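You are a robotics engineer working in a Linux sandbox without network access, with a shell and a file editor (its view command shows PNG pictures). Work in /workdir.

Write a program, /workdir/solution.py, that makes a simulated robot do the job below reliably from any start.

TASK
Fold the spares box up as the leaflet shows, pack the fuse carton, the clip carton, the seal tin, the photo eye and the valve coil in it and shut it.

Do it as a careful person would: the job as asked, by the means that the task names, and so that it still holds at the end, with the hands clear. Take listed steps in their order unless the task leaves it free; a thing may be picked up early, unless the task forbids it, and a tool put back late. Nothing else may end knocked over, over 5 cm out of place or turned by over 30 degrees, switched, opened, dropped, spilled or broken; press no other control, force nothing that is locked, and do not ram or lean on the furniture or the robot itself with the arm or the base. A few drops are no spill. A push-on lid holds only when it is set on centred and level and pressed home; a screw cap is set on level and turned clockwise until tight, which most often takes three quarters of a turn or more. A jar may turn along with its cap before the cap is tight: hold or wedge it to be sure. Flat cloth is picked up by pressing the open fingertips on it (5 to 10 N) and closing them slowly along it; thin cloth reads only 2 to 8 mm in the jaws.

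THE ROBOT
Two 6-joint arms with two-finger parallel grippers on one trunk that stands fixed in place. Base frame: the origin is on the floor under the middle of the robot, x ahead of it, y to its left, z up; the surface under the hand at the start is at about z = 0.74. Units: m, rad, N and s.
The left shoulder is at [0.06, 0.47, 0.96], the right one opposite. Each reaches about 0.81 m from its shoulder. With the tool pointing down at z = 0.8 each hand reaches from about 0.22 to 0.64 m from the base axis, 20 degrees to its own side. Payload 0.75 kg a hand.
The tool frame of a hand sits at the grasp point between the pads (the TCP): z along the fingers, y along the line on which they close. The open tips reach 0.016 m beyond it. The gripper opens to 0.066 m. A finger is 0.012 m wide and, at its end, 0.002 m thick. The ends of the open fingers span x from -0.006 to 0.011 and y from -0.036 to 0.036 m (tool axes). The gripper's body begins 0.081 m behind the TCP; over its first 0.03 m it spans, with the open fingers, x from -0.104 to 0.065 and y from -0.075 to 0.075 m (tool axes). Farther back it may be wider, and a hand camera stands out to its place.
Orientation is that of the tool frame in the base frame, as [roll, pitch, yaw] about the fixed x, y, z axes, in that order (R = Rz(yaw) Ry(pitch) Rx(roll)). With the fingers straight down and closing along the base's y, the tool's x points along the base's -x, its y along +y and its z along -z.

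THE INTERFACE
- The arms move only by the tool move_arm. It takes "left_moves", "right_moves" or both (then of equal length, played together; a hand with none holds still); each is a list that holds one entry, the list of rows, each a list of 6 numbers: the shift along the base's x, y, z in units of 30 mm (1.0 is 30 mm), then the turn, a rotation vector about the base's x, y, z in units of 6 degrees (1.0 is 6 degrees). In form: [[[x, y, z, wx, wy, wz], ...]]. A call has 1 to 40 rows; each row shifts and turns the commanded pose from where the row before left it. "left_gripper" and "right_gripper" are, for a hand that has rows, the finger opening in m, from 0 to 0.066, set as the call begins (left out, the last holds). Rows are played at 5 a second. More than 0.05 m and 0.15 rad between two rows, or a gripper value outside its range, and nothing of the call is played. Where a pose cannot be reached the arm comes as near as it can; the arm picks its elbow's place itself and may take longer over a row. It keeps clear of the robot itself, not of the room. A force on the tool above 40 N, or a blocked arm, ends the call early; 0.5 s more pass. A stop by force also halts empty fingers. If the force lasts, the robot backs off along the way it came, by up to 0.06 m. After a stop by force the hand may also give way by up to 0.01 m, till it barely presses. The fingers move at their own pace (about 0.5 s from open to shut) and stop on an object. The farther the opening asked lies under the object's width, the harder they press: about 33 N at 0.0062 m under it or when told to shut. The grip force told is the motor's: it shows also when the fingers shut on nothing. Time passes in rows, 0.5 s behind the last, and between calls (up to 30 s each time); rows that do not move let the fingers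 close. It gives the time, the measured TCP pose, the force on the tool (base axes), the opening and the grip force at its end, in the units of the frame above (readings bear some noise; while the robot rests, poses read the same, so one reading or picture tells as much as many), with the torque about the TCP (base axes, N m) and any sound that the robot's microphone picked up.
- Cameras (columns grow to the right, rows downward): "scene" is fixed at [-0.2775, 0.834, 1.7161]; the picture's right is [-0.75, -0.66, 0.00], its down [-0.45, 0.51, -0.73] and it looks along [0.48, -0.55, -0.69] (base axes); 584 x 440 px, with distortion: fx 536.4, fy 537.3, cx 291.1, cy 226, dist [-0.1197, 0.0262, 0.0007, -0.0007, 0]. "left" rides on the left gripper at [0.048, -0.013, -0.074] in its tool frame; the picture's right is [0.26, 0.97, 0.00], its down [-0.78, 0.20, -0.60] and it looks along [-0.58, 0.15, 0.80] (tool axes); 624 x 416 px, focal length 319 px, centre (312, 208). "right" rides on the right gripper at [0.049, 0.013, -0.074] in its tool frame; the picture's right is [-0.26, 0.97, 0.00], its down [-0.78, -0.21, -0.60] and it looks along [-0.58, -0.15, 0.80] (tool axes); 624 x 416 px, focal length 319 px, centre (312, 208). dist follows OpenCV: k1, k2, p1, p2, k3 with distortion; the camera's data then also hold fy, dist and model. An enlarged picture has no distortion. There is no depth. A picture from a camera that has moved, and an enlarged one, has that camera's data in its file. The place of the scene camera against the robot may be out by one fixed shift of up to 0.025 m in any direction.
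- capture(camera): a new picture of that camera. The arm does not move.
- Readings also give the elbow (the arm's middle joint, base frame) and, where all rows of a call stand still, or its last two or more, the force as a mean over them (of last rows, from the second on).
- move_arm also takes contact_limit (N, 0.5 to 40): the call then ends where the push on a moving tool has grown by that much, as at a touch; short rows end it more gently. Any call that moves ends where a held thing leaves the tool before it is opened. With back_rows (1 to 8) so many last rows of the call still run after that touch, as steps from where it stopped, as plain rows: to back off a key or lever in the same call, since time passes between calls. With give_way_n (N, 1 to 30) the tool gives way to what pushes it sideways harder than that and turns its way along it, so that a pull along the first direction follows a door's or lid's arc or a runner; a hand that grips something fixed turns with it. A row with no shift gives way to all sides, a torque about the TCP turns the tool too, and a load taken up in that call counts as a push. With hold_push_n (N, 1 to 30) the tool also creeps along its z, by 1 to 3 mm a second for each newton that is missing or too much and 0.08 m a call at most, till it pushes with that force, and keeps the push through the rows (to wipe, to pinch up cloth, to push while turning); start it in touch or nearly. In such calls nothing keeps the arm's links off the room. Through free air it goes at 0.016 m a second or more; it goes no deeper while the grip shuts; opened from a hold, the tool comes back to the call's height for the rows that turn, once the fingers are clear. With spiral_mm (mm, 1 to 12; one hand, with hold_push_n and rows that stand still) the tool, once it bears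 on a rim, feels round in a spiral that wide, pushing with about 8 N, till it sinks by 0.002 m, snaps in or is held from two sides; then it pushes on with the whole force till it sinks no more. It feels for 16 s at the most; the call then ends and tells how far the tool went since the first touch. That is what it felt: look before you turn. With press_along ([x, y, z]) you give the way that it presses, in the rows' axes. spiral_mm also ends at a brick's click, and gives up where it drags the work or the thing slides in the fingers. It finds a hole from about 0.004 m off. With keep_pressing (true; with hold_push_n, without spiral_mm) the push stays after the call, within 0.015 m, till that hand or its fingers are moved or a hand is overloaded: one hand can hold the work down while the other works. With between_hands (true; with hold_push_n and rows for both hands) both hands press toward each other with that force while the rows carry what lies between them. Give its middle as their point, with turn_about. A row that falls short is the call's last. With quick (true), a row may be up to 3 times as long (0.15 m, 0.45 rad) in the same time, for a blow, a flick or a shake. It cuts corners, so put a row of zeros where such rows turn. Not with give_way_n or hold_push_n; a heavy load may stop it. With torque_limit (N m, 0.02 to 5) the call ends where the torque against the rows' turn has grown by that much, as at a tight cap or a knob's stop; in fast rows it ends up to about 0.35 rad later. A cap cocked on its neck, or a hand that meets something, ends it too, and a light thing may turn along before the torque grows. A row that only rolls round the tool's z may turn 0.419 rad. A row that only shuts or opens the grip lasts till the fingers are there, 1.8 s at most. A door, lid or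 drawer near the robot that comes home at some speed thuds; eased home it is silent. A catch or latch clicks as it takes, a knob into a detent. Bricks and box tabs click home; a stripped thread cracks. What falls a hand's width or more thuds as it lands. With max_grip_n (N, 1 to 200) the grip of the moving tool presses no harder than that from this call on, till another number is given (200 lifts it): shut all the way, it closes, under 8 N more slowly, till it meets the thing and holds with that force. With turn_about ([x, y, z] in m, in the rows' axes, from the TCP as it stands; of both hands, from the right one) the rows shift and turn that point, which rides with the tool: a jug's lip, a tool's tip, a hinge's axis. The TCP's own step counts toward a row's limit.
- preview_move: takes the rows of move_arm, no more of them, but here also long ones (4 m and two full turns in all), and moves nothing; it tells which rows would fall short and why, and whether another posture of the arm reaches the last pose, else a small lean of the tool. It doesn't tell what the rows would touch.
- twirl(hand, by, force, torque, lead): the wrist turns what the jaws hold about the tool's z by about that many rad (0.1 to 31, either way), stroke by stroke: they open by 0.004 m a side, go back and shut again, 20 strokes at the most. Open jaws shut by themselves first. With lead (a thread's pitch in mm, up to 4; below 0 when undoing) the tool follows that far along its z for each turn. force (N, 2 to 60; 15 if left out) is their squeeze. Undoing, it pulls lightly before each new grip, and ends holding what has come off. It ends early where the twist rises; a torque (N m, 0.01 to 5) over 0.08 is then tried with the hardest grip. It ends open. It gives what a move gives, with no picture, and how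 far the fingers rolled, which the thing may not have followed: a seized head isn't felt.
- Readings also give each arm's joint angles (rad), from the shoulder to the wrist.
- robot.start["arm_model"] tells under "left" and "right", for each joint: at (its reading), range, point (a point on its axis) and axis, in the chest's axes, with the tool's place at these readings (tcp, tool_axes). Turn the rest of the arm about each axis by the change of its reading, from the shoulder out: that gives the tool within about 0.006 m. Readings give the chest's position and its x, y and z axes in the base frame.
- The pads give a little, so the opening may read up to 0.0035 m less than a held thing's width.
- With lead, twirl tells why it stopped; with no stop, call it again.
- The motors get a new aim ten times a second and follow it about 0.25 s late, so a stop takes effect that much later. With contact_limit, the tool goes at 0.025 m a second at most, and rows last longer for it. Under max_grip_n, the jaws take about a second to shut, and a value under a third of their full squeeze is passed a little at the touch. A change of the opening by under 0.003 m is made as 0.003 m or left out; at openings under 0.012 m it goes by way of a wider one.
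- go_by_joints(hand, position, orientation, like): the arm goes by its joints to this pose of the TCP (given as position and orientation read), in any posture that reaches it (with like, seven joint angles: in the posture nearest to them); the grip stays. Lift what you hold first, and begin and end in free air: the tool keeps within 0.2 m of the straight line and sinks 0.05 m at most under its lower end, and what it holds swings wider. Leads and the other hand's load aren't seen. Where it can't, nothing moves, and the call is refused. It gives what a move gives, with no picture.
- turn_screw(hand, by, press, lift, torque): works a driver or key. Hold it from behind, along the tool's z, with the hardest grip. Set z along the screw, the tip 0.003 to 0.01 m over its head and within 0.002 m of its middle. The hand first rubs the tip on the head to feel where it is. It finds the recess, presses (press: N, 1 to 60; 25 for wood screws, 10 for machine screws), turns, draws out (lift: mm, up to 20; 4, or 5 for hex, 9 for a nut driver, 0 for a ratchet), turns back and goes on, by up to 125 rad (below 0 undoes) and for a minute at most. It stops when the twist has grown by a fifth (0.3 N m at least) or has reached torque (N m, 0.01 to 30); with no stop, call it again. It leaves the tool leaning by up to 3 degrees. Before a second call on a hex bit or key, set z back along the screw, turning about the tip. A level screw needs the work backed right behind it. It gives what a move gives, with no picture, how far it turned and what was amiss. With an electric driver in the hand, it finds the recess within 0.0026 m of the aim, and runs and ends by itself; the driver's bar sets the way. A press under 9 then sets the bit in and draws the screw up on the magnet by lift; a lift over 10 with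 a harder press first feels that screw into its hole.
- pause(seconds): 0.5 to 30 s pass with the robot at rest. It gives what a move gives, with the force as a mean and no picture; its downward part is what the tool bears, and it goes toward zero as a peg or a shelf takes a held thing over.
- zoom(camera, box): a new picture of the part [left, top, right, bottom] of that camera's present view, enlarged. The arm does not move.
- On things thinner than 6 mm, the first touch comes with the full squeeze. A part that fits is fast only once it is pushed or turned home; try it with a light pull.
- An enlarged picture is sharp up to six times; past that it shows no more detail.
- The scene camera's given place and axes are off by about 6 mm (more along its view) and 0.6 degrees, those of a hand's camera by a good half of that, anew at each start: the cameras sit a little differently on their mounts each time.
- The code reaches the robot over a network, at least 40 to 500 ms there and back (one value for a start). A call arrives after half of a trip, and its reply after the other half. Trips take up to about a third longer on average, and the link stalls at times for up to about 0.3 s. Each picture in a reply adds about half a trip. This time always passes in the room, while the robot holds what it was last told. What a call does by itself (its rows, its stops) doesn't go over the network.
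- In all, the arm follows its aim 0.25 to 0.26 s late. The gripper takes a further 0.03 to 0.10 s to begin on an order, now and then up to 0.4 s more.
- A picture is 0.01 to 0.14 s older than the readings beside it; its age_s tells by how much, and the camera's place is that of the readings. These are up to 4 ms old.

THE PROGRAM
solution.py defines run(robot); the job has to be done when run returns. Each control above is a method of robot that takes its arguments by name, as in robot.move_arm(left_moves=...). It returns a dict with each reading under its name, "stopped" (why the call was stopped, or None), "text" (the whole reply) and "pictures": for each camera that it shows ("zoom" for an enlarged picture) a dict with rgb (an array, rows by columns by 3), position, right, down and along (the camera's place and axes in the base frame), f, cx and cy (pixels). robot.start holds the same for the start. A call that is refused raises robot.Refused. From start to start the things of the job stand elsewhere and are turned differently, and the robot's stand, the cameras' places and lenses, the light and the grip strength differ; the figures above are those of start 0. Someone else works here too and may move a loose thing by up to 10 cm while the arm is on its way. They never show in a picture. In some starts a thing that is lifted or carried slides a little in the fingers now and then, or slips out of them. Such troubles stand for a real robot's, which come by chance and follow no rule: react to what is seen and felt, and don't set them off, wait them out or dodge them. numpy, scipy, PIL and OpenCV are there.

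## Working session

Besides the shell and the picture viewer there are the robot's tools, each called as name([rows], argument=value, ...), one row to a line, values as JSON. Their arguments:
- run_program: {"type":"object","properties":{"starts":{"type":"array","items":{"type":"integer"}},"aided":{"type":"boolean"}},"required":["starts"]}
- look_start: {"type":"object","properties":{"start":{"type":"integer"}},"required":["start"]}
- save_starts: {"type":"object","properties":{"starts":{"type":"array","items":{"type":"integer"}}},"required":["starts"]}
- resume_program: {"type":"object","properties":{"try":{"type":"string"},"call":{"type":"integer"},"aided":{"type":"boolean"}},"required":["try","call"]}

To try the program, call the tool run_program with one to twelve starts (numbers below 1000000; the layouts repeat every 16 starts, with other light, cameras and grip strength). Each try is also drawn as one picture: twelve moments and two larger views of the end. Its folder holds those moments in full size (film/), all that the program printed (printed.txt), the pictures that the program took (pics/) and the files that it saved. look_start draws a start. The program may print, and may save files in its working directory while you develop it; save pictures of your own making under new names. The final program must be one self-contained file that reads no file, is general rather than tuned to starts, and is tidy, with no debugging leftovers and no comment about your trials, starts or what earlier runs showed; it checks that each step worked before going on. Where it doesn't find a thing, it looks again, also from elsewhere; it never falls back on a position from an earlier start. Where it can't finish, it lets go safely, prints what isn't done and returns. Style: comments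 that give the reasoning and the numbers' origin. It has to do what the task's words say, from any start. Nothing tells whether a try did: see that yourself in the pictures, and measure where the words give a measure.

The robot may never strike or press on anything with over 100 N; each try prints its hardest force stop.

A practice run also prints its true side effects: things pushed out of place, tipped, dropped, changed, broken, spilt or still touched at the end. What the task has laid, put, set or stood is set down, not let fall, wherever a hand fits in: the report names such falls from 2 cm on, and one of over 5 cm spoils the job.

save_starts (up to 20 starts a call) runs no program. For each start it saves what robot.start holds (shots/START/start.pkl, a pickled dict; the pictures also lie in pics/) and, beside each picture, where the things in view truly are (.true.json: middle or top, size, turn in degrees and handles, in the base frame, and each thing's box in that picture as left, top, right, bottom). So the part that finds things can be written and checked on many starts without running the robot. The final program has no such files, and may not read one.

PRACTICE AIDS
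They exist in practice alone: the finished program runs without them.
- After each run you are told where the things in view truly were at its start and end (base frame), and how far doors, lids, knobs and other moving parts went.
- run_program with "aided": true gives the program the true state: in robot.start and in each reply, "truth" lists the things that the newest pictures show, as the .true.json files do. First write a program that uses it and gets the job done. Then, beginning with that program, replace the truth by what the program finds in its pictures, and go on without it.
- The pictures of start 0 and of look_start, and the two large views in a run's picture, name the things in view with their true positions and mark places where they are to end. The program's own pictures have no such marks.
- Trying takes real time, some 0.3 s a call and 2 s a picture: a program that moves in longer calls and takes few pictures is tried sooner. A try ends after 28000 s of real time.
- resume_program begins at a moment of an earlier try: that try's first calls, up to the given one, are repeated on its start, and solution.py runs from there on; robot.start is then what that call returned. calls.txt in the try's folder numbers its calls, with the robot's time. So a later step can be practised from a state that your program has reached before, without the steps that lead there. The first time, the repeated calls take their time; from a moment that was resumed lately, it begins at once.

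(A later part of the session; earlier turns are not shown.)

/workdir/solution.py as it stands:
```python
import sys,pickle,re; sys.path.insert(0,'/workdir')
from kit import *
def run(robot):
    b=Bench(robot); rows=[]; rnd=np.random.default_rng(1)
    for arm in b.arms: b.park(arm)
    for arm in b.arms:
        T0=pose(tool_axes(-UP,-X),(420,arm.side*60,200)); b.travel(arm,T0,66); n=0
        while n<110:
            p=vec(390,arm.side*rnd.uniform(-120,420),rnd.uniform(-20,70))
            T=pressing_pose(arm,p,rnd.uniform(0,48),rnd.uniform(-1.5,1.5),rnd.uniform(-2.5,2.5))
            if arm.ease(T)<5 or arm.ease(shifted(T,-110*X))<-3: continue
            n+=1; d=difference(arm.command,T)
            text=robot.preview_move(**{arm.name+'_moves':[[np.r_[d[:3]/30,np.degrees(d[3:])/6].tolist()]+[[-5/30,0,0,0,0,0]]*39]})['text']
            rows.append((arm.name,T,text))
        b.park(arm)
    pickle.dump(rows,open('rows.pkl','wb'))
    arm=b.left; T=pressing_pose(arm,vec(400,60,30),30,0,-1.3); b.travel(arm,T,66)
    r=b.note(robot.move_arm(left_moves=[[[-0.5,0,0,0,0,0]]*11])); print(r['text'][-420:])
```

```bash
cd /workdir && cat src/g_fold.py src/i_lid.py
```

```text
# ----------------------------------------------------------------------------------- folding

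KEPT = 0.595  # share of the held angle that a crease keeps after HOLD seconds
HOLD = 6.5
LIFTED = 4.5  # an edge this high lets a fingertip under it
# Press and squeeze (N) and tilt of the fingertips' line, for one pinch after another. The
# press must hold the inner tip in place by friction while the squeeze holds the edge.
PINCHES = [(22, 10, 0), (24, 12, -0.6), (24, 12, 0.6), (24, 14, 0)]

# A panel that lies flat, in box axes: a point of its hinge, the ways out to its edge and along
# the hinge toward the working arm, its depth, the side for the hand's camera.
Flat = namedtuple('Flat', 'hinge out along depth camera')


def pinch_pose(box, arm, flat, inner, turn, width):
    return leaning_pose(box, arm, inner, flat.out * sind(turn) - UP * cosd(turn),
                        flat.out * cosd(turn) + UP * sind(turn), width, flat.camera, flat.along)


def pinch(bench, arm, flat, turn, attempt):
    """Raise a flat panel's edge, under which no finger fits yet.

    One fingertip presses just inside the crease, the other stands on the table against the
    edge. The hand squeezes the panel between them and rolls about the inner tip.
    """
    box, out = bench.box, flat.out
    press, squeeze, rock = PINCHES[attempt % len(PINCHES)]
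    width = min(OPEN, flat.depth + 13)
    level = rock - np.degrees(CARD / width)  # the outer tip stands lower by the card's thickness
    inner = flat.hinge + out * (flat.depth + 5 - width) + (CARD + 0.5) * UP

    def push(down):
        return -down * UP - 4 * box.along(out)  # the inward 4 N keep the outer tip at the edge

    bench.travel(arm, pinch_pose(box, arm, flat, inner + 8 * UP, level, width), width)
    bench.settle(arm, 1)
    arm.touch = TIP
    path = arm.line(pinch_pose(box, arm, flat, inner, level, width), 4)
    bench.play({arm: path + path[-1:]}, push={arm: np.outer((0, 0.35, 0.7, 1), -5 * UP)})
    inner = inner - 7 * out
    bench.play({arm: arm.line(pinch_pose(box, arm, flat, inner, level, width), 4)}, push={arm: push(5)})
    bench.play({arm: [arm.aim] * 2}, push={arm: [push(0.6 * press), push(press)]}, take_up=False)
    bench.squeeze(arm, width - 20, squeeze)

    held = arm.width
    inner = inner + out * (width - held) / 2
    arm.touch = apply(inverse(pinch_pose(box, arm, flat, inner, level, held)), box.point(inner))
    steps = int(turn / 4.5)
    for k, angle in enumerate(np.linspace(0, turn, steps + 1)[1:], 1):
        x, z = held + 2 - flat.depth * (1 - cosd(angle)), flat.depth * sind(angle)  # from tip to edge
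        roll = level + np.degrees(np.arctan2(z, x))
        T = pinch_pose(box, arm, flat, inner, roll, np.hypot(x, z) - 2)
        bench.play({arm: arm.follow([T])}, push={arm: push(press + 6)}, max_grip_n=squeeze + min(4, angle / 4))
        press -= max(0, arm.force[2] - 27)  # well under the force stop
        if arm.width < held - 12:  # the edge has slipped off; what it gained so far is kept
            break
        if k in (steps // 2, steps - 2, steps):
            bench.pause(2.5)
    # The press comes off first, and the fingers open before they roll back.
    bench.play({arm: arm.follow([lifted(T, 1), lifted(T, 3)])}, take_up=False, learn=False)
    back = [pinch_pose(box, arm, flat, inner + height * UP, share * roll, width)
            for share, height in ((1, 6), (1, 8), (0.7, 10), (0.4, 12), (0, 14))]
    bench.play({arm: arm.follow(back)}, {arm: width}, max_grip_n=200)


def sweep_pose(box, arm, flat, angle, tilt, off=0):
    """The open hand's outer finger behind the panel, its tip 12 mm past the edge."""
    out = flat.out
    outward, inside = out * cosd(angle) + UP * sind(angle), UP * cosd(angle) - out * sind(angle)
    edge = flat.hinge + CARD / 2 * (UP - inside) + flat.depth * outward
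    pad = tilt + 6  # the pads lean back by 6 degrees
    tip = edge - 12 * (out * sind(pad) + UP * cosd(pad) if angle < 90 - pad else outward)
    tip[2] = max(tip[2], 2.5)
    return leaning_pose(box, arm, tip + off * out, -out * sind(tilt) - UP * cosd(tilt),
                        UP * sind(tilt) - out * cosd(tilt), OPEN, flat.camera, flat.along, 5)


def sweep(bench, arm, flat, start, end, tilt):
    """Push a raised panel over to the angle end, hold it there and let it come back gently."""
    box = bench.box

    def poses(angles, off=0):
        return [sweep_pose(box, arm, flat, angle, tilt, off) for angle in angles]

    bench.travel(arm, *poses([start], 8), OPEN)
    bench.go(arm, *poses([start], 4), within=2)
    arm.touch = apply(inverse(*poses([90])), box.point(flat.hinge + (flat.depth - 12) * UP))
    angles = np.linspace(start, end, int((end - start) / 7) + 2)
    # The crease takes 4 N at the edge, and it takes as much again to wedge the finger under.
    forces = [box.along(4 * UP * cosd(a) - 4 * flat.out * (sind(a) + max(0, 1 - a / 60))) for a in angles]
    bench.play({arm: arm.follow(poses(angles))}, push={arm: forces})
    bench.pause(HOLD)
    bench.play({arm: arm.follow(poses(np.linspace(end, 0.45 * end, 7)))}, learn=False)


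def fold_flat(bench, name, flat, end, place, spots, stands, tilt=8):
    """Fold a flat panel until it stands within the range given; the arm at that end works."""
    arm, look_at = bench.arm_at(end), flat.hinge[1] + 15 * end
    held = [min(160, (stands[0] + 6) / KEPT)]
    pinches = count()

    def hands(box):
        inner = flat.hinge - 12 * flat.out + CARD * UP
        return ([sweep_pose(box, arm, flat, angle, tilt) for angle in np.linspace(15, held[0], 5)]
                + [pinch_pose(box, arm, flat, inner + height * UP, 29, OPEN) for height in (0, 10)])

    def step(_):
        bench.set_up(name, end, look_at, *place, spots, hands, [{name: 90}, {name: held[0]}])
        angle = bench.box.angles[name]
        if flat.depth * sind(angle) < LIFTED:
            pinch(bench, arm, flat, 36, next(pinches))
            bench.see(end, look_at, {name: 8})
            return
        sweep(bench, arm, flat, angle, held[-1], tilt)
        # Folded this far, a side brings its ears down on the end walls, which bend them outward.
        bench.see(end, look_at, {name: KEPT * held[-1]} | {e: -15 for e in EARS if PANELS[e].parent == name})
        short = stands[0] + 3 - bench.box.angles[name]
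        held.append(held[-1] + np.clip(short / KEPT, 0, 6) * (short < 30))

    bench.until(lambda: bench.box.angles[name] >= stands[0] + 2 - len(held), step, 10, bench.recheck(end, look_at, name))


def edge_place(bench, u, reach):
    """The x of the box that puts an edge that far from its middle where it can be pinched."""
    return bench.near_x + reach if u == NEAR else 510 - reach


def fold_side(bench, u):
    flat = Flat(vec(u * SIDE_X, -55, 0), u * X, -Y, SIDE_HEIGHT, -Y)
    spots = [(u * x, y) for x in (-10, 15, 40) for y in (45, 62)]
    fold_flat(bench, side(u), flat, FRONT, (edge_place(bench, u, SIDE_X + SIDE_HEIGHT), -35), spots, (86, 95))


def fold_wing(bench, u):
    flat = Flat(vec(u * WING_X, 253, 0), u * X, Y, WING_DEPTH, u * Y)
    spots = [(u * x, y) for x in (-15, 5, 25) for y in (165, 178)]
    fold_flat(bench, wing(u), flat, BACK, (edge_place(bench, u, WING_X + WING_DEPTH), -60), spots, (89, 100))


def fold_flap(bench):
    """Short of square, so that it later springs against the front wall and holds the lid shut."""
    flat = Flat(vec(0, FLAP_Y, 0), Y, -X, FLAP_DEPTH, -X)
    spots = [(x, y) for x in (-45, -20, 0, 20, 45) for y in (160, 172)]
    fold_flat(bench, 'flap', flat, BACK, (360, -60), spots, (68, 84), tilt=25)


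def take_card(bench, arm, above, T, name):
    """Come down over a standing panel's edge and grip it by its faces."""
    bench.travel(arm, above, 40)
    bench.settle(arm, 4)
    bench.go(arm, T, within=2)
    bench.squeeze(arm, 0, 15)
    if arm.width < 0.7:  # the pads give, so the card reads 2 mm
        raise Trouble(f'the {name} was not between the fingers')


def ear_pose(box, u, v, flip, angle, stand, height=28):
    """Fingers from above on both faces of an ear, 46 mm from its hinge; stand: the side's angle."""
    up = u * X * cosd(stand) + UP * sind(stand)
    outward = v * Y * cosd(angle) + (UP * cosd(stand) - u * X * sind(stand)) * sind(angle)
    return grip_pose(box, vec(u * SIDE_X, v * EAR_Y, CARD / 2) + height * up + 46 * outward, -up, flip * outward)


def fold_ear(bench, u, v):
    """An ear is gripped and turned by the wrist, as a mere push would bend its side instead."""
    name, arm, held = ear(u, v), bench.arm_at(v), 152
    look = bench.recheck(v, 80 * v, name, side(u))

    def flip(box, u):
        angles = box.angles[ear(u, v)], held
        return max((1, -1), key=lambda f: min(arm.ease(ear_pose(box, u, v, f, a, 89)) for a in angles))

    def hands(box):
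        return [ear_pose(box, k, v, flip(box, k), a, 85) for k in (NEAR, FAR) for a in (-20, 40, 100, held)]

    def step(attempt):
        spots = [(x, -v * y) for x in (-25, 0, 25) for y in (45, 65, 95)]
        bench.set_up(('ears', v), v, 80 * v, 360, 32 if v == BACK else -52, spots, hands)
        look()
        box = bench.box
        start, stand, way, end = box.angles[name], box.angles[side(u)], flip(box, u), held + 4 * attempt

        def at(angle, stand=89, height=28):  # the side is kept square: bent outward, it would stay so
            return ear_pose(box, u, v, way, angle, stand, height)

        take_card(bench, arm, at(start, stand, 66), at(start, stand), name)
        bench.play({arm: arm.follow([at(a, np.interp(a - start, (0, 20), (stand, 89)))
                                     for a in np.linspace(start, end, 22)])})
        bench.settle(arm, 2, 2)
        bench.pause(HOLD + 0.5)
        bench.play({arm: arm.follow([at(a) for a in np.linspace(end, KEPT * end, 9)])})
        bench.play({arm: [arm.aim] + arm.line(at(KEPT * end, height=62))}, {arm: 20}, max_grip_n=200)
        bench.see(v, 80 * v, {name: KEPT * end, side(u): stand})

    bench.until(lambda: bench.box.angles[name] > 78, step, 4, look)


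INNER_WALL = Flat(vec(0, 55 - EDGE_Y, 0), -Y, -X, 55, -X)  # bends at both creases of the wall top
FRONT_CREASES = ('front wall', 'wall top', 'inner wall')


def front_state(box):
    """The front wall's angle, and the roll of the inner wall against it."""
    front, top, inner = (box.angles[name] for name in FRONT_CREASES)
    return front, top + inner


def front_angles(front, roll):
    return dict(zip(FRONT_CREASES, (front, roll / 2, roll / 2)))


def front_ray(angle):
    return ray(angle) * (1, -1, 1)


PUSH_OPENING = 50


def push_pose(box, arm, front, roll, r, off=0):
    """The outer fingertip behind the inner wall, r from its hinge. At first it lies flat, as a wedge."""
    slope, depth = front + roll, EDGE_Y - INNER_Y
    tilt = np.interp(slope, (50, 130), (38, 8))
    edge = on_inner_wall(front, roll, depth, np.interp(roll, (35, 100), (0.3, 0.72)))
    tip = edge - (depth - r) * front_ray(max(slope, 84 - tilt))
    tip[2] = max(tip[2], 2.5)
    return leaning_pose(box, arm, tip - off * Y, -front_ray(90 - tilt), -front_ray(-tilt), PUSH_OPENING, -X, -X)


# Stages of rolling the inner wall over: the roll, the front wall's angle, the hand's tilt and
# the play left to the finger outside.
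ROLL_STAGES = np.array([(60, 84, 47, 2), (75, 84, 36, 2), (90, 84, 23, 1), (105, 86, 12, 1), (120, 89, 2, 0),
                        (135, 90, -4, 0), (150, 90, -7, 0), (162, 90, -10, 1)])


def roll_pose(box, arm, front, roll):
    """One fingertip on the inner wall, the other outside the front wall. Also gives the opening."""
    tilt, play = (np.interp(roll, ROLL_STAGES[:, 0], column) for column in ROLL_STAGES.T[2:])
    width = (on_inner_wall(90, roll, 39, 0.7)[1] + END_Y + CARD / 2 + play) / cosd(tilt)
    tilt = min(50, tilt + 90 - front)
    closing = front_ray(180 - tilt)
    outer = on_inner_wall(front, roll, 39, 0.7) - width * closing
    return leaning_pose(box, arm, outer, -front_ray(90 - tilt), closing, width, -X, -X), width


def push_front(bench, arm, r, stages, back):
    """Set the fingertip at r and push through the stages: front wall, roll, r and force.

    A fingertip that slid toward the hinge would buckle the inner crease, so r only grows.
    """
    box = bench.box
    start = (*np.maximum(front_state(box), 0), r, 0)
    way = [start] + [stage for stage in stages if sum(stage[:2]) > sum(start[:2]) + 10]

    def play(states):
        """The push is square to the wall, at last straight down; the wedge takes 2 N more."""
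        forces = [box.along(force * front_ray(min(front + roll + 80, 265)) + 2 * Y * max(0, 1 - front / 40))
                  for front, roll, _, force in states]
        bench.play({arm: arm.follow([push_pose(box, arm, *state[:3]) for state in states])}, push={arm: forces})

    bench.travel(arm, lifted(push_pose(box, arm, *start[:3], 22), 5), PUSH_OPENING)
    bench.settle(arm, 2)
    bench.go(arm, push_pose(box, arm, *start[:3], 2), within=2)
    arm.touch = TIP - PUSH_OPENING / 2 * np.sign(arm.aimed()[:3, 1] @ box.along(Y)) * Y
    for a, b in zip(way, way[1:]):
        play(np.linspace(a, b, 5)[1:])
    bench.pause(HOLD)
    play(np.vstack([np.linspace(a, b, 5)[1:] for a, b in zip([way[-1], *back], back)]))
    bench.relax(arm)


def raise_front(bench, arm):
    roll = front_state(bench.box)[1] + 12  # the two upper creases give that much and spring back
    stages = [(front, roll, 36 + front / 30, 2.5) for front in (15, 35, 55, 75, 90)]
    push_front(bench, arm, 36, stages, [(42, roll - 12, 39, 0)])


def crease_wall_top(bench, arm):
    """Of two creases this close together, the one that gave first would take all the bending.

    Only a push near them loads the lower one so much more (by a third) that it is the one to
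    give. Ears stand up to 3 mm too high and the wall top would shove them in, so the front wall
    leans back while the inner wall comes down on them.
    """
    roll = front_state(bench.box)[1] + 8
    stages = [(72, roll, 16, 2), (90, roll + 5, 17, 4), (90, 55, 18, 10), (90, 68, 19, 10), (87, 82, 20, 10),
              (85, 96, 21, 10), (86, 110, 22, 10), (89, 122, 23, 10), (90, 132, 24, 10)]
    push_front(bench, arm, 16, stages, [(85, 80, 24, 2), (42, 65, 24, 0)])


def lock_tabs(bench, arm):
    """Shut the fingers on both walls and push the tabs down. Tells whether they clicked.

    The tabs drag over the base, so the inner wall has to rise by their length before it can
    drop into the slots. Rocking the hand shifts it against the front wall either way.
    """
    clicks = bench.clicks

    def rocked(T, angle):
        return turn_about(apply(T, TIP), np.radians(angle) * bench.box.hand * bench.box.along(X)) @ T

    for _ in range(6):
        if arm.width > 12:
            bench.go(arm, shifted(rocked(arm.tool(), 3), bench.box.along((0, -1, 1))), width=0, learn=False)
    bench.squeeze(arm, 0, 16)
    top = arm.aimed()
    for depth in (3, 6, 9, 12):
        if bench.clicks < clicks + 2:
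            bench.go(arm, lifted(rocked(top, -depth), -depth), learn=False, max_grip_n=16)
    bench.relax(arm)
    return bench.clicks > clicks


def roll_front(bench, arm):
    """Stand the front wall against the ears, roll the inner wall over them and lock it."""
    box = bench.box
    front, roll = front_state(box)

    def roll_through(stages):
        for angle, stand, *_ in stages:
            T, width = roll_pose(box, arm, stand, angle)
            bench.go(arm, T, 6, width, push={arm: np.zeros(3)}, max_grip_n=200)

    def arc(start, end):
        bench.play({arm: arm.follow([roll_pose(box, arm, *state)[0] for state in np.linspace(start, end, 8)])})

    bench.travel(arm, *roll_pose(box, arm, front - 12, roll - 8))
    bench.settle(arm, 2)
    arc((front - 12, roll - 8), (82, roll))
    for _ in range(3):
        roll_through(ROLL_STAGES[ROLL_STAGES[:, 0] > roll + 5])
        if lock_tabs(bench, arm):
            bench.squeeze(arm, 30, 200)
            return True
        # The sprung wall would hook a finger that left upward, so the hand goes back as it came.
        roll = 90
        roll_through(ROLL_STAGES[ROLL_STAGES[:, 0] >= roll][-2::-1])
    arc((84, roll), (40, roll))
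    return False


def fold_front(bench):
    arm, pinches = bench.arm_at(FRONT), count()

    def hands(box):
        return ([push_pose(box, arm, 90, 110, 22), pinch_pose(box, arm, INNER_WALL, vec(0, -129, CARD), 42, OPEN)]
                + [roll_pose(box, arm, 90, roll)[0] for roll in (75, 105, 150)])

    def step(_):
        bench.set_up('front wall', FRONT, -110, 370, -20, list(product((-15, 0, 15), (20, 35, 50))), hands)
        front, roll = front_state(bench.box)
        if on_inner_wall(front, roll, EDGE_Y - INNER_Y, 0.5)[2] < LIFTED:
            pinch(bench, arm, INNER_WALL, 45, next(pinches))
            bench.see(FRONT, -130, front_angles(1, 8))
        elif front < 35:
            raise_front(bench, arm)
            bench.see(FRONT, -110, front_angles(52, roll))
        elif roll < 58:
            crease_wall_top(bench, arm)
            bench.see(FRONT, -110, front_angles(52, 75))
        else:
            clicked = roll_front(bench, arm)
            bench.see(FRONT, -80, front_angles(90, 180) if clicked else front_angles(55, 105))

    def locked():  # nothing but its tabs would keep the inner wall rolled this far
        front, roll = front_state(bench.box)
        return front > 80 and roll > 160

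    bench.until(locked, step, 10, bench.recheck(FRONT, -100, *FRONT_CREASES))
# ---------------------------------------------------------------------------------- shutting
# The lid's crease stays sprung, and so does the flap's. Once the flap is behind the front
# wall the two springs hold each other. Until then one hand has to pin the box against the
# lid's spring, and then the two hands take the box between them.


def wing_grip_pose(box, back, lid, off=0):
    """On both faces of the near wing, which is the only handle on the flat lid."""
    outward = ray(np.interp(back + lid, (0, 60), (70, 115)))
    return grip_pose(box, on_lid(back, lid, 85, 22) + off * outward - (WING_X - 2) * X, -outward, Y)


def lid_pose(box, back, lid, r, tilt, width=0, off=0):
    """A fingertip behind the lid, r from its hinge; the hand is tilted back."""
    tip = on_lid(back, lid, 154.6, -2.5) - (154.6 - r) * ray(max(back + lid, 117 - tilt))
    return finger_pose(box, tip + off * Y, -ray(90 - tilt), ray(-tilt), width, -X)


def back_corner_pose(box, lid, play):
    """One fingertip on the lid and the other behind the back wall. Also gives the opening."""
    tip = on_lid(90, lid, 50, -2.5)
    y = END_Y + CARD / 2 + play - tip[1]
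    z = min(tip[2] - 38, np.sqrt(65 ** 2 - y ** 2), 1.15 * y)
    return lid_pose(box, 90, lid, 50, np.degrees(np.arctan2(z, y)), np.hypot(y, z)), np.hypot(y, z)


def front_corner_pose(box, lid, slope, width):
    """One fingertip on the lid and the other, sloping down from it, before the flap."""
    closing = 90 + lid + slope
    return finger_pose(box, on_lid(90, lid, 125, -2.5), ray(closing + 90), ray(closing), width, -X)


def wall_top_pose(box):
    """Shut fingertips on the front wall, with the hand lying back out of the lid's way."""
    return grip_pose(box, vec(0, -77, 56) + 5 * ray(45), vec(0, 1, -1), vec(0, 1, 1))


def lift_lid(bench, arm):
    """Crease the back wall far enough for a finger to get under the lid."""
    box = bench.box
    back, lid = box.angles['back wall'], box.angles['lid']
    take_card(bench, arm, wing_grip_pose(box, back, lid, 38), wing_grip_pose(box, back, lid), wing(NEAR))
    arm.touch = TIP
    states = [(angle, min(angle / 3, 8)) for angle in np.linspace(back, 58, 16)]
    bench.play({arm: arm.follow([wing_grip_pose(box, *state) for state in states])},
               push={arm: [box.along(3 * ray(angle + 40)) for angle, _ in states]})
    bench.pause(HOLD)
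    bench.play({arm: arm.follow([wing_grip_pose(box, *state) for state in np.linspace((58, 8), (22, 6), 8)])})
    bench.play({arm: [arm.aim] + arm.line(wing_grip_pose(box, 22, 6, 48))}, {arm: 30}, max_grip_n=200)


def lower_lid(bench, arm):
    """Push the back wall up, and the lid over until its flap hangs before the front wall."""
    box = bench.box
    back, lid = box.angles['back wall'], box.angles['lid']
    bench.travel(arm, lid_pose(box, back, lid, 122, 38, off=22), 0)
    backs = np.linspace(back, 90, 16)
    lids = np.maximum(lid, np.interp(backs, (back, back + 15, 90), (lid, 12, 26)))
    bench.play({arm: arm.follow([lid_pose(box, b, l, 123, 38) for b, l in zip(backs, lids)])})
    bench.pause(4)
    bench.play({arm: arm.follow([lid_pose(box, 90, *state) for state in np.linspace((26, 123, 38), (45, 60, 42), 10)])})
    for angle, play in ((48, 8), (57, 4), (66, 2)):
        T, width = back_corner_pose(box, angle, play)
        bench.go(arm, T, 6, width)
    bench.settle(arm, 1)


def tuck_flap(bench, front, back):
    """The front hand bends the flap in past square and brings it down behind the front wall."""
    box = bench.box
    bench.pins.clear()
    bench.play({front: [front.aim] * 2 + front.line(backed(lifted(front.aimed(), 3), 70), 10)})
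    bench.go(front, backed(front_corner_pose(box, 66, 40, 64), 50), width=64)
    bench.go(front, front_corner_pose(box, 66, 40, 64), 8)
    for lid, slope, width in ((68, 46, 48), (68, 52, 35), (73, 52, 35), (79, 52, 35), (81, 20, 60), (86, 20, 60), (91, 20, 60)):
        T, opening = back_corner_pose(box, lid - 2, 1)
        bench.play({front: front.line(front_corner_pose(box, lid, slope, width), 5), back: back.line(T, 5)},
                   {front: width, back: opening})
    bench.pause(HOLD)
    for arm in (back, front):
        bench.play({arm: [arm.aim] + arm.line(backed(arm.aimed(), 60), 8)}, {arm: OPEN})


def see_lid(bench):
    """From low behind, where a lid that stands ajar shows against the table."""
    bench.see(BACK, 0, {'back wall': 90, 'lid': 90}, slants=(50, 42, 35))


def is_shut(box):
    back, lid = box.angles['back wall'], box.angles['lid']
    return back > 83 and back + lid > 175


def shut_lid(bench):
    front, back = bench.arm_at(FRONT), bench.arm_at(BACK)

    def step(_):
        if front not in bench.pins:
            bench.withdraw(back)
            bench.press(front, wall_top_pose(bench.box), 16)
            bench.pins[front] = 'lid'
        angles = bench.box.angles
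        if on_lid(angles['back wall'], angles['lid'], FLAP_Y - LID_Y)[2] < 42:
            lift_lid(bench, back)
            bench.see(BACK, 170, {'back wall': 18, 'lid': 8})
            return
        lower_lid(bench, back)
        tuck_flap(bench, front, back)
        bench.box = bench.box.changed({'back wall': 90, 'lid': 90, 'flap': 90})
        bench.withdraw(front, back)
        see_lid(bench)

    bench.until(lambda: is_shut(bench.box), step, 6, bench.recheck(BACK, 100, 'back wall', 'lid'))


def press_home(bench):
    """On the seam between lid and wall top, which brings both down level."""
    arm = bench.arm_at(FRONT)
    bench.press(arm, pressing_pose(arm, bench.box.point((0, -75, 56)), 10), 22)
    bench.pause(3)
    bench.withdraw(arm)
    see_lid(bench)
    shut_lid(bench)
```

```bash
cd /workdir && cat src/e_sight.py; cat dev/fake.py; cat dev/sol.sh; cat build.py
```

```text
# ------------------------------------------------------------------------------------- sight
# Only the hand cameras are used: they share the errors of the arms that carry them.

GOOD_SHARE = 0.65  # of an outline that has to match; the rest may lie in shade or before other things
Sighting = namedtuple('Sighting', 'arm q camera covariance share')


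class View:
    """A hand camera's picture, with the table's colour taken as neutral."""

    def __init__(self, picture, arm, tint=None):
        self.arm, self.q, self.camera = arm, arm.q, arm.camera()
        self.f, self.centre = picture['f'], vec(picture['cx'], picture['cy']) - 0.5
        rgb = cv2.GaussianBlur(picture['rgb'].astype(np.float32), (0, 0), 0.7) + 4
        self.size = vec(rgb.shape[1], rgb.shape[0])
        self.tint = table_tint(rgb) if tint is None else tint
        rgb = rgb / self.tint
        self.rgb = rgb / np.percentile(rgb.mean(axis=2), 70)  # the camera sets its own exposure
        self.light = np.log(self.rgb.mean(axis=2))
        self.warmth = np.log(rgb[..., 0] / rgb[..., 2])  # 0 on the table and 0.5 on card, even in shade

    def project(self, points):
        """Pixels of points given in the camera's frame."""
        return self.centre + self.f * points[..., :2] / np.maximum(points[..., 2:], 1)

    def rays(self, pixels):
        return np.concatenate([(pixels - self.centre) / self.f, np.ones_like(pixels[..., :1])], axis=-1)

    def ground(self, pixels, height=0):
        """Where the pixels' rays meet a level at that height."""
        rays = self.rays(pixels) @ self.camera[:3, :3].T
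        return self.camera[:3, 3] + rays * (height - self.camera[2, 3]) / np.minimum(rays[..., 2:], -0.01)

    def sample(self, pixels):
        """Warmth and light at the pixels, and whether they show card or table.

        What is dark is the robot and tells nothing, nor does what lies off the picture.
        """
        at = np.moveaxis(pixels, -1, 0)[::-1]
        warmth = map_coordinates(self.warmth, at, order=1)
        light = map_coordinates(self.light, at, order=1, cval=-9)
        # Light thrown back by the card warms the black fingers a little, and shaded card far more.
        card = (warmth > 0.22 - 0.17 * np.minimum(light, 0)) & (warmth < 1.0) & (light > -1.7)
        return warmth, light, card, (warmth < 0.17) & (light > -0.7)


def table_tint(rgb):
    """The colour of the table: the largest bright thing in view that has next to no colour."""
    pixels = rgb[::4, ::4].reshape(-1, 3)
    pixels = pixels[pixels.mean(axis=1) > np.median(pixels.mean(axis=1))]
    warmth = np.log(pixels[:, 0] / pixels[:, 2])
    tint = np.median(pixels[warmth < np.percentile(warmth, 15) + 0.08], axis=0)
    return tint / tint.mean()


def rim_points():
    """Panel number, place and outward normal of points 7 mm apart on all rims."""
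    rows = []
    for k, panel in enumerate(PANELS.values()):
        for a, b, normal in rims(panel.outline):
            n = int(length(b - a) / 7)
            rows += [(k, *(a + (b - a) * (i + 0.5) / n), CARD / 2, *normal, 0) for i in range(n)]
    rows = np.array(rows)
    return rows[:, 0].astype(int), rows[:, 1:4], rows[:, 4:]


RIM_PANEL, RIM_POINT, RIM_NORMAL = rim_points()
# Each panel as the planes that bound it: normal and distance.
FACES = [np.array([(0, 0, 1, CARD), (0, 0, -1, 0)] + [(*n, 0, n @ a) for a, _, n in rims(panel.outline)])
         for panel in PANELS.values()]


def seen_frames(box, camera):
    return inverse(camera) @ np.array(list(box.frames().values()))


def card_depth(frames, rays):
    """How far ahead of the camera each ray first meets card; infinite where it does not."""
    depth = np.full(len(rays), np.inf)
    for T, faces in zip(frames, FACES):
        normals = T[:3, :3] @ faces[:, :3].T
        slopes = rays @ normals
        crossings = (faces[:, 3] + T[:3, 3] @ normals) / np.where(slopes == 0, 1e-9, slopes)
        enter = np.where(slopes < 0, crossings, 0).max(axis=1)
        leave = np.where(slopes >= 0, crossings, np.inf).min(axis=1)
        depth = np.where(enter < leave, np.minimum(depth, enter), depth)
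    return depth


class Edges:
    """The rims that a view should show: against the table (outline) or against farther card."""

    def __init__(self, view, frames):
        R, origin = frames[RIM_PANEL, :3, :3], frames[RIM_PANEL, :3, 3]
        middle = np.einsum('nij,nj->ni', R, RIM_POINT) + origin
        outward = np.einsum('nij,nj->ni', R, RIM_NORMAL)
        # Of a rim's two corners, the one counts where a face in view meets a hidden one.
        corner = -CARD / 2 * np.sign((middle * R[:, :, 2]).sum(axis=1) * (middle * outward).sum(axis=1))
        points = middle + corner[:, None] * R[:, :, 2]
        pixels = view.project(points)
        normals = unit((view.project(points + np.cross(outward, R[:, :, 2])) - pixels)[:, ::-1] * (1, -1) + 1e-9)
        normals *= np.sign((normals * (pixels - view.project(middle - outward))).sum(axis=1))[:, None]
        keep = np.flatnonzero((points[:, 2] > 40) & (abs(pixels - view.centre) < view.size / 2 - 4).all(axis=1))
        inside, outside = (card_depth(frames, view.rays(pixels[keep] + step * normals[keep])) - points[keep, 2]
                           for step in (-0.5, 3))
        shown = (inside > -5) & (outside > 10)
        keep = keep[shown]
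        self.view, self.panels, self.outline = view, RIM_PANEL[keep], np.isinf(outside[shown])
        self.points = RIM_POINT[keep] + corner[keep, None] * UP
        self.pixels, self.normals = pixels[keep], normals[keep]

    def moved(self, frames):
        """How many pixels outward the edges would lie with the panels at these frames."""
        T = frames[self.panels]
        points = np.einsum('nij,nj->ni', T[:, :3, :3], self.points) + T[:, :3, 3]
        return ((self.view.project(points) - self.pixels) * self.normals).sum(axis=1)

    def match(self, reach):
        """Offset and strength (0 to 1) of the picture's best edge within reach of each point.

        The third result tells which points are not hidden by the robot.
        """
        steps = np.arange(-reach - 4, reach + 5)
        warmth, light, card, table = self.view.sample(
            self.pixels[:, None] + steps[:, None] * self.normals[:, None])
        outline = (warmth[:, 2:-4] - warmth[:, 4:-2]) / 0.15 * (card[:, :-6] & table[:, 6:])
        shading = abs(light[:, 2:-4] - light[:, 4:-2]) / 0.12 * (card[:, :-6] & card[:, 6:])
        edge = np.where(self.outline[:, None], outline, shading)
        k = 1 + np.argmax(edge[:, 1:-1] * (1 - 0.5 * (steps[4:-4] / reach) ** 2), axis=1)
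        before, peak, after = (edge[np.arange(len(k)), k + i] for i in (-1, 0, 1))
        between = np.clip((after - before) / np.maximum(4 * peak - 2 * before - 2 * after, 1e-6), -1, 1)
        known = (card | table)[:, [reach, reach + 8]].all(axis=1)
        return steps[k + 3] + between, np.clip(peak, 0, 1) ** 2, known

    def agreement(self):
        """For each point in plain view, how well the picture bears it out (0 to 1)."""
        offsets, strength, known = self.match(3)
        return (strength / (1 + (offsets / 2.5) ** 4))[known], self.outline[known]


def fit_edges(view, model, x, expected, spread, reaches):
    """The parameters for which the model's edges lie on the picture's, and their covariance.

    model(x) gives the panels' frames as the camera sees them. Edges are sought ever nearer.
    """
    for reach in reaches:
        edges = Edges(view, model(x))
        offsets, strength, _ = edges.match(reach)
        J = jacobian(lambda x: edges.moved(model(x)), x, spread / 1000)
        step, noise = np.zeros(len(x)), reach / 5
        for _ in range(6):
            # Neighbouring points err together, so eight of them count as one.
            weights = strength / (noise ** 2 + (offsets - J @ step) ** 2) / 8
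            certainty = J.T @ (J * weights[:, None]) + np.diag(spread ** -2.0)
            step = np.linalg.solve(certainty, J.T @ (weights * offsets) - (x - expected) / spread ** 2)
        x = x + step
    return x, np.linalg.inv(certainty)


def outline_share(view, frames):
    """How much of the outline in view lies where it should; nothing if too little is in view."""
    agreement, outline = Edges(view, frames).agreement()
    return agreement[outline].mean() if outline.sum() >= 25 else 0


def sight_blank(view, box):
    """Where the camera truly is against the flat blank."""
    def model(x):
        return seen_frames(box, view.camera @ nudge(x))

    x, covariance = fit_edges(view, model, np.zeros(6), 0, np.repeat((15, 0.06), 3), (40, 40, 24, 12, 6, 3, 2))
    camera = inverse(on_table(*box.place)) @ view.camera @ nudge(x)
    return Sighting(view.arm, view.q, camera, covariance, outline_share(view, model(x)))


def measure_box(view, box, unsure=()):
    """The box as the view shows it, starting from the expected one; or None.

    Creases that were folded before may have crept by 2 degrees. The unsure ones, just worked
    on, may stand anywhere. The calibrated camera is good to 0.5 mm and 0.1 degrees.
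    """
    names = [name for name in HINGES if name in unsure or box.angles[name]]
    expected = np.r_[np.zeros(6), box.place, [box.angles[name] for name in names]]
    spread = np.r_[np.repeat((0.5, 0.002), 3), 20, 20, 0.1, [15 if name in unsure else 2 for name in names]]

    def shape(x):
        return box.changed(dict(zip(names, x[9:])), x[6:9])

    def model(x):
        return seen_frames(shape(x), view.camera @ nudge(x[:6]))

    pixels = np.mgrid[:view.size[0]:6, :view.size[1]:6].reshape(2, -1).T
    _, _, card, table = view.sample(pixels)

    def score(x, k, angle):
        """Print on the card makes edges too, so it also counts what the shape would cover."""
        frames = model(np.r_[x[:k], angle, x[k + 1:]])
        covered = np.isfinite(card_depth(frames, view.rays(pixels)))
        return ((Edges(view, frames).agreement()[0] - 0.4).sum() - abs(angle - expected[k]) / 20
                + card[covered].sum() - 2 * table[covered].sum())

    x, _ = fit_edges(view, model, expected, expected, spread, (30, 16, 8, 4))
    for k, name in enumerate(names, 9):  # a panel comes before those that hang on it
        if name in unsure:
            least = -60 if name in EARS else 0
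            most = 93 if name in STOPPED else max(100, expected[k] + 40)
            x[k] = max([min(x[k], most), *np.arange(least, most, 3)], key=lambda angle: score(x, k, angle))
    x, _ = fit_edges(view, model, x, expected, spread, (5, 3, 3))
    return shape(x) if outline_share(view, model(x)) > GOOD_SHARE else None


def search_box(view, box, yaws):
    """Where a box of this shape may lie, best guess first, one for each yaw.

    The picture is laid onto the table in 4 mm cells and compared with the box's outline.
    """
    cell, corner = 4, vec(-200, -800)
    grid = corner + cell * np.indices((300, 400)).transpose(1, 2, 0)
    _, _, card, table = view.sample(view.project(apply(inverse(view.camera), np.dstack([grid, 0 * grid[..., 0]]))))
    evidence = card.astype(np.float32) - table
    lens, guesses = view.camera[:3, 3], []
    for yaw in yaws:
        shape = np.zeros((181, 181), np.uint8)
        for name, T in box.changed(place=(*box.place[:2], yaw)).frames().items():
            points = apply(T, POINTS[name])
            points = lens + (points - lens) * lens[2] / np.maximum(lens[2] - points[:, 2:], 50)
            cells = np.rint((points[:, :2] - box.place[:2]) / cell).astype(np.int32) + 90
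            cv2.fillConvexPoly(shape, cv2.convexHull(cells[:, ::-1].copy()), 1)
        pattern = 2 * shape.astype(np.float32) - cv2.dilate(shape, np.ones((13, 13)))  # card, ringed by table
        scores = cv2.matchTemplate(evidence, pattern, cv2.TM_CCORR)
        best = vec(*np.unravel_index(scores.argmax(), scores.shape))
        guesses.append((scores.max(), (*(corner + cell * (best + 90)), yaw)))
    return [place for _, place in sorted(guesses, reverse=True)]


# What an arm's calibration may be out by: joint offsets (the wrist's are the large ones),
# then shift and turn of its stand, then shift and turn of its camera.
ERROR_SPREAD = np.r_[0.012, 0.012, 0.012, 0.05, 0.05, 0.012, np.repeat((7, 0.008, 3, 0.007), 3)]


def calibration_views(arm, box, number):
    """Joint readings for views of the blank that tell most about the arm's errors."""
    random, candidates = np.random.default_rng(0), []
    for _ in range(5000):
        target = box.point((random.uniform(-90, 90), random.uniform(-140, 260), 0))
        heading = angle_about(UP, X, target - arm.shoulder) + random.uniform(-1.5, 1.5)
        R = rotation(heading * UP) @ rotation(random.uniform(2.4, np.pi) * Y) @ rotation(random.uniform(-3, 3) * UP)
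        lens = pose(R) @ arm.eye
        T = pose(R, target - random.uniform(220, 340) * lens[:3, 2] - lens[:3, 3])
        steep, free = lens[2, 2] < -0.65, T[2, 3] > 100 and 270 < T[0, 3] < box.place[0] + 50
        if steep and free and arm.ease(T) > 5:
            candidates.append(arm.solve(T))
        if len(candidates) == 70:
            break
    errors = arm.errors

    def slopes(q):
        def change(errors):
            arm.calibrate(errors)
            return twist(inverse(camera) @ arm.camera(q)) / np.repeat((1.5, 0.004), 3)

        arm.calibrate(errors)
        camera = arm.camera(q)
        return jacobian(change, errors, ERROR_SPREAD / 1000)

    gains = [J.T @ J for J in map(slopes, candidates)]
    arm.calibrate(errors)
    certainty, chosen = np.diag(ERROR_SPREAD ** -2), []
    for _ in range(min(number, len(candidates))):
        k = np.argmax([np.linalg.slogdet(certainty + gain)[1] for gain in gains])
        certainty = certainty + gains.pop(k)
        chosen.append(candidates.pop(k))
    return sorted(chosen, key=lambda q: q[5])


def adjust(arms, sightings, place):
    """Calibrate the arms so that all sightings of the blank agree.

    Returns where the blank lies, and by how many standard deviations each sighting is off.
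    """
    floor = np.diag(np.repeat((0.5, 0.0015), 3) ** 2)  # what no calibration explains: flex, reading steps
    scales = [np.linalg.cholesky(np.linalg.inv(s.covariance + floor)).T for s in sightings]
    spread = np.r_[ERROR_SPREAD, ERROR_SPREAD, 100, 100, 0.3]

    def misfit(x):
        for arm, errors in zip(arms, (x[:18], x[18:36])):
            arm.calibrate(errors)
        blank = on_table(*x[36:])
        return np.concatenate([(x - np.r_[np.zeros(36), place]) / spread] + [
            scale @ twist(inverse(blank @ s.camera) @ s.arm.camera(s.q)) for s, scale in zip(sightings, scales)])

    x = least_squares(misfit, np.r_[arms[0].errors, arms[1].errors, place],
                      loss='soft_l1', f_scale=2, x_scale=spread, ftol=1e-4).x
    return x[36:], length(misfit(x)[39:].reshape(-1, 6))


# The parts in the task's order. Size: of the coloured body, without plug or pins. Hue: in
# degrees, None for black. Slot: x and row in the box. Three narrow parts share the right row
# and two broad ones the left, which leaves room for a finger on both sides of each.
Part = namedtuple('Part', 'name size hue slot')
RED, ORANGE, GREEN, BLUE = 0, 23, 135, 220
PARTS = [Part('fuse carton', (56, 36, 20), RED, (0, -1)),
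         Part('clip carton', (60, 40, 20), BLUE, (32, 1)),
         Part('seal tin', (47, 47, 18), GREEN, (-32, 1)),
         Part('photo eye', (44, 30, 20), ORANGE, (48, -1)),
         Part('valve coil', (36, 30, 21), None, (-48, -1))]
Lie = namedtuple('Lie', 'pose size')  # the pose's origin is under the part's middle, x along it
AROUND = np.array([(cosd(a), sind(a)) for a in range(0, 360, 15)])


def is_round(size):
    return size[0] == size[1]


def corners(size):
    outline = AROUND if is_round(size) else product((-1, 1), repeat=2)
    return np.array([(x / 2, y / 2, z) for x, y in outline for z in (0, 1)]) * size


def colour_mask(view, hue):
    hues, saturation, value = cv2.split(cv2.cvtColor(view.rgb.astype(np.float32), cv2.COLOR_RGB2HSV))

    def near(hue, spread):
        return (abs((hues - hue + 180) % 360 - 180) < spread) & (saturation > 0.23) & (value > 0.1)

    if hue is None:
        return (value < 0.55) & (saturation * value < 0.12)
    if hue != ORANGE:
        return near(hue, 11 if hue == RED else 30)
    # The nearer a pixel comes to the card's hue of 31, the stronger its colour has to be.
    # Where red blurs into card it makes orange, too.
    return (near(hue, 11) & (saturation * value * (31 - hues) > 2.4)
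            & (cv2.dilate(near(RED, 11).astype(np.uint8), np.ones((5, 5))) == 0))


def measure_part(view, part):
    """How the part lies, from the blob of its colour whose hull fits its shape; or None."""
    mask = cv2.morphologyEx(colour_mask(view, part.hue).astype(np.uint8), cv2.MORPH_CLOSE, np.ones((3, 3)))
    to_camera, (long, broad, high) = inverse(view.camera), part.size
    best, lie = 1.8, None  # a blurred edge is off by up to 1 mm; a partly hidden part by more
    for contour in cv2.findContours(mask, cv2.RETR_EXTERNAL, cv2.CHAIN_APPROX_SIMPLE)[0]:
        hull = cv2.convexHull(contour)[:, 0].astype(float)
        middle = view.ground((hull.min(axis=0) + hull.max(axis=0)) / 2, high / 2)
        pixel = apply(to_camera, middle)[2] / view.f
        extent = np.ptp(hull, axis=0).max() * pixel
        within_reach = 170 < middle[0] < 760 and abs(middle[1]) < 660
        if not (within_reach and 0.8 * broad < extent < 2.2 * long and 0 < hull.min() and (hull < view.size - 1).all()):
            continue
        support = (hull @ AROUND.T).max(axis=0) + 0.5  # the hull joins the pixels' middles
        # A part that has fallen may lie on its side; that has to fit clearly better.
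        for size, handicap in ((part.size, 0), ((long, high, broad), 0.5)):
            def misfit(x, points=corners(size)):
                pixels = view.project(apply(to_camera @ on_table(*x), points))
                return ((pixels @ AROUND.T).max(axis=0) - support) * pixel

            for yaw in (0, 0.8, 1.6, 2.4):
                x = least_squares(misfit, (*middle[:2], yaw), x_scale=(1, 1, 0.05), ftol=1e-3, max_nfev=15).x
                error = np.sqrt(np.mean(misfit(x) ** 2)) + handicap
                if error < best:
                    best, lie = error, Lie(on_table(*x), size)
    return lie
"""kinematic dry run: python dev/fake.py START [first last]"""
import sys,os,json,glob,shutil; sys.path.insert(0,'/workdir'); N=int(sys.argv[1])
d='/tmp/fake%d'%N; shutil.rmtree(d,ignore_errors=True); os.makedirs(d); os.chdir(d)
from dev.harness import *
import dev.harness as H
class Fake:
    Refused=ValueError
    def __init__(s):
        s.start=pickle.load(open(f'/workdir/shots/{N}/start.pkl','rb')); s.t=0; s.said=set()
        p=json.load(open('/workdir/dev/start_poses.json'))[N]; s.place=vec(p[0]*1000,p[1]*1000,p[2])
        s.parts={t['name']:t for f in glob.glob(f'/workdir/shots/{N}/pics/*.true.json') for t in json.load(open(f))['things']}
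    def adopt(s,b): s.b=b; s.w={a.name:a.width for a in b.arms}
    def part(s,view,part):
        t=s.parts[part.name]; s.__dict__.setdefault('lies',{}); lie=s.b.lies.get(part) or s.lies.get(part) or Lie(on_table(*(1000*np.array(t['centre'][:2])),np.radians(t['yaw'])),part.size)
        s.lies[part]=lie; s.lies.update(s.b.lies); c=apply(inverse(view.camera),lie.pose[:3,3]); u=view.project(c)
        if c[2]>0 and 30<u[0]<590 and 20<u[1]<400 and (u[1]<100 or 215<u[0]<400): s.near=lie; return lie
    def reply(s):
        r={'stopped':None,'text':'','clock':round(s.t,1),'pictures':s.start['pictures']}
        if sys._getframe(1).f_code.co_name=='move_arm' and any(f.name=='roll_front' for f in traceback.extract_stack()): r['heard']='click'
        for a in s.b.arms:
            r[a.name+'_joint angles']=np.insert(a.aim,2,0); r[a.name+'_gripper_width']=s.w[a.name]/1000; r[a.name+'_force']=[0,0,0]
        return r
    def warn(s,what,v):
        st=[f.name for f in traceback.extract_stack() if f.filename.endswith('kit.py') and f.name not in('send','play','go','squeeze','until','step','<lambda>','settle')]
        key=(S['step'],what,st[-1])
        if key not in s.said: s.said.add(key); print('  !!',S['n'],S['step'],'>'.join(st[-2:]),what,np.round(v,1))
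    def move_arm(s,**k):
        for a in s.b.arms:
            if a.name+'_gripper' in k:
                w=1000*k[a.name+'_gripper']; f=k.get('max_grip_n',200)
                if any(f.name=='pinch' for f in traceback.extract_stack()): w+=12*(f<20)
                elif f==GRIP_FORCE and w==0: w=min(s.b.lies.values(),key=lambda l:length(l.pose[:3,3]-a.aimed()[:3,3])).size[1]-1
                s.w[a.name]=w
            if a.name+'_moves' in k: n=len(k[a.name+'_moves'][0])
        s.t+=0.2*n+0.6; return s.reply()
    def pause(s,seconds): s.t+=seconds; return s.reply()
    def capture(s,**k): return s.reply()
    zoom=capture
f=Fake()
_play=Rig.play
def play(b,paths,grip=None,*a,**k):
    rows=max(map(len,paths.values())); st=[x.name for x in traceback.extract_stack()]; free=any(n in st for n in('travel','withdraw','move_part'))
    for i in range(rows):
        T={m:m.tool(paths[m][min(i,len(paths[m])-1)]) if m in paths else m.aimed() for m in b.arms}; w={m:(grip or {}).get(m,m.width) for m in b.arms}
        g=clearance(T[b.left],w[b.left],hand_points(T[b.right],w[b.right]))
        if g<0: f.warn('hands',g)
        for m in paths:
            P=hand_points(T[m],w[m]); e=m.ease(T[m]); q=paths[m][min(i,len(paths[m])-1)]
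            if e<-4: f.warn('ease '+m.name,[e,m.span(T[m]),*np.degrees(q[3:])])
            if P[P[:,2]<100,0].min(initial=999)<170: f.warn('platform',P[:,0].min())
            if P[:256,2].min()<5 or P[:,2].min()<-2: f.warn('table',P[:,2].min())
            if (P[:,0]-0.4*P[:,2]).max()>555 and abs(T[m][1,3])<330: f.warn('leaflet?',(P[:,0]-0.4*P[:,2]).max())
            if free and b.box and i>2:
                C=b.box.cloud(); g=clearance(T[m],w[m],C[C[:,2]>4])
                if g<1: f.warn('box',g)
    return _play(b,paths,grip,*a,**k)
Rig.play=play
_pp=Bench.pinning_pose
def pp(b,arm,box,spots,hands,panel,folds):
    T=_pp(b,arm,box,spots,hands,panel,folds); C=np.vstack([np.zeros((0,3))]+[hand_points(h,OPEN) for h in hands])
    if 'v' in sys.argv[-1]: print('   pin',S['step'],apply(inverse(box.frame()),apply(T,TIP)).round(),'tilt %.0f ease %.0f gap %.0f'%(np.degrees(np.arccos(-T[2,2])),arm.ease(T),clearance(T,0,C)))
    return T
Bench.pinning_pose=pp
kit.search_box=lambda view,box,yaws:[min([f.place,f.place+(0,0,np.pi)],key=lambda p:abs(wrapped(p[2]-np.mean(yaws))))]
kit.shows_table=lambda view,p:True
t=time.time(); practise(f,None,0,int(sys.argv[2]) if len(sys.argv)>2 else 99); print('sim %.0f s, cpu %.1f s'%(f.t,time.time()-t)); os.system('grep TROUBLE log.txt | head -5')
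#!/bin/bash
# dev/sol.sh "args of practise"
cd /workdir; python build.py dev
cat > solution.py <<F
import sys; sys.path.insert(0,'/workdir')
from dev.harness import *
def run(robot): practise(robot,$1)
F
"""python build.py        -> solution.py (final, self-contained)
   python build.py dev    -> kit.py only (imported by the practice harness)"""
import glob,sys
text='\n\n'.join(open(f).read().rstrip('\n')+'\n' for f in sorted(glob.glob('/workdir/src/*.py')))
open('/workdir/kit.py','w').write(text)
if len(sys.argv)==1: open('/workdir/solution.py','w').write(text)
```

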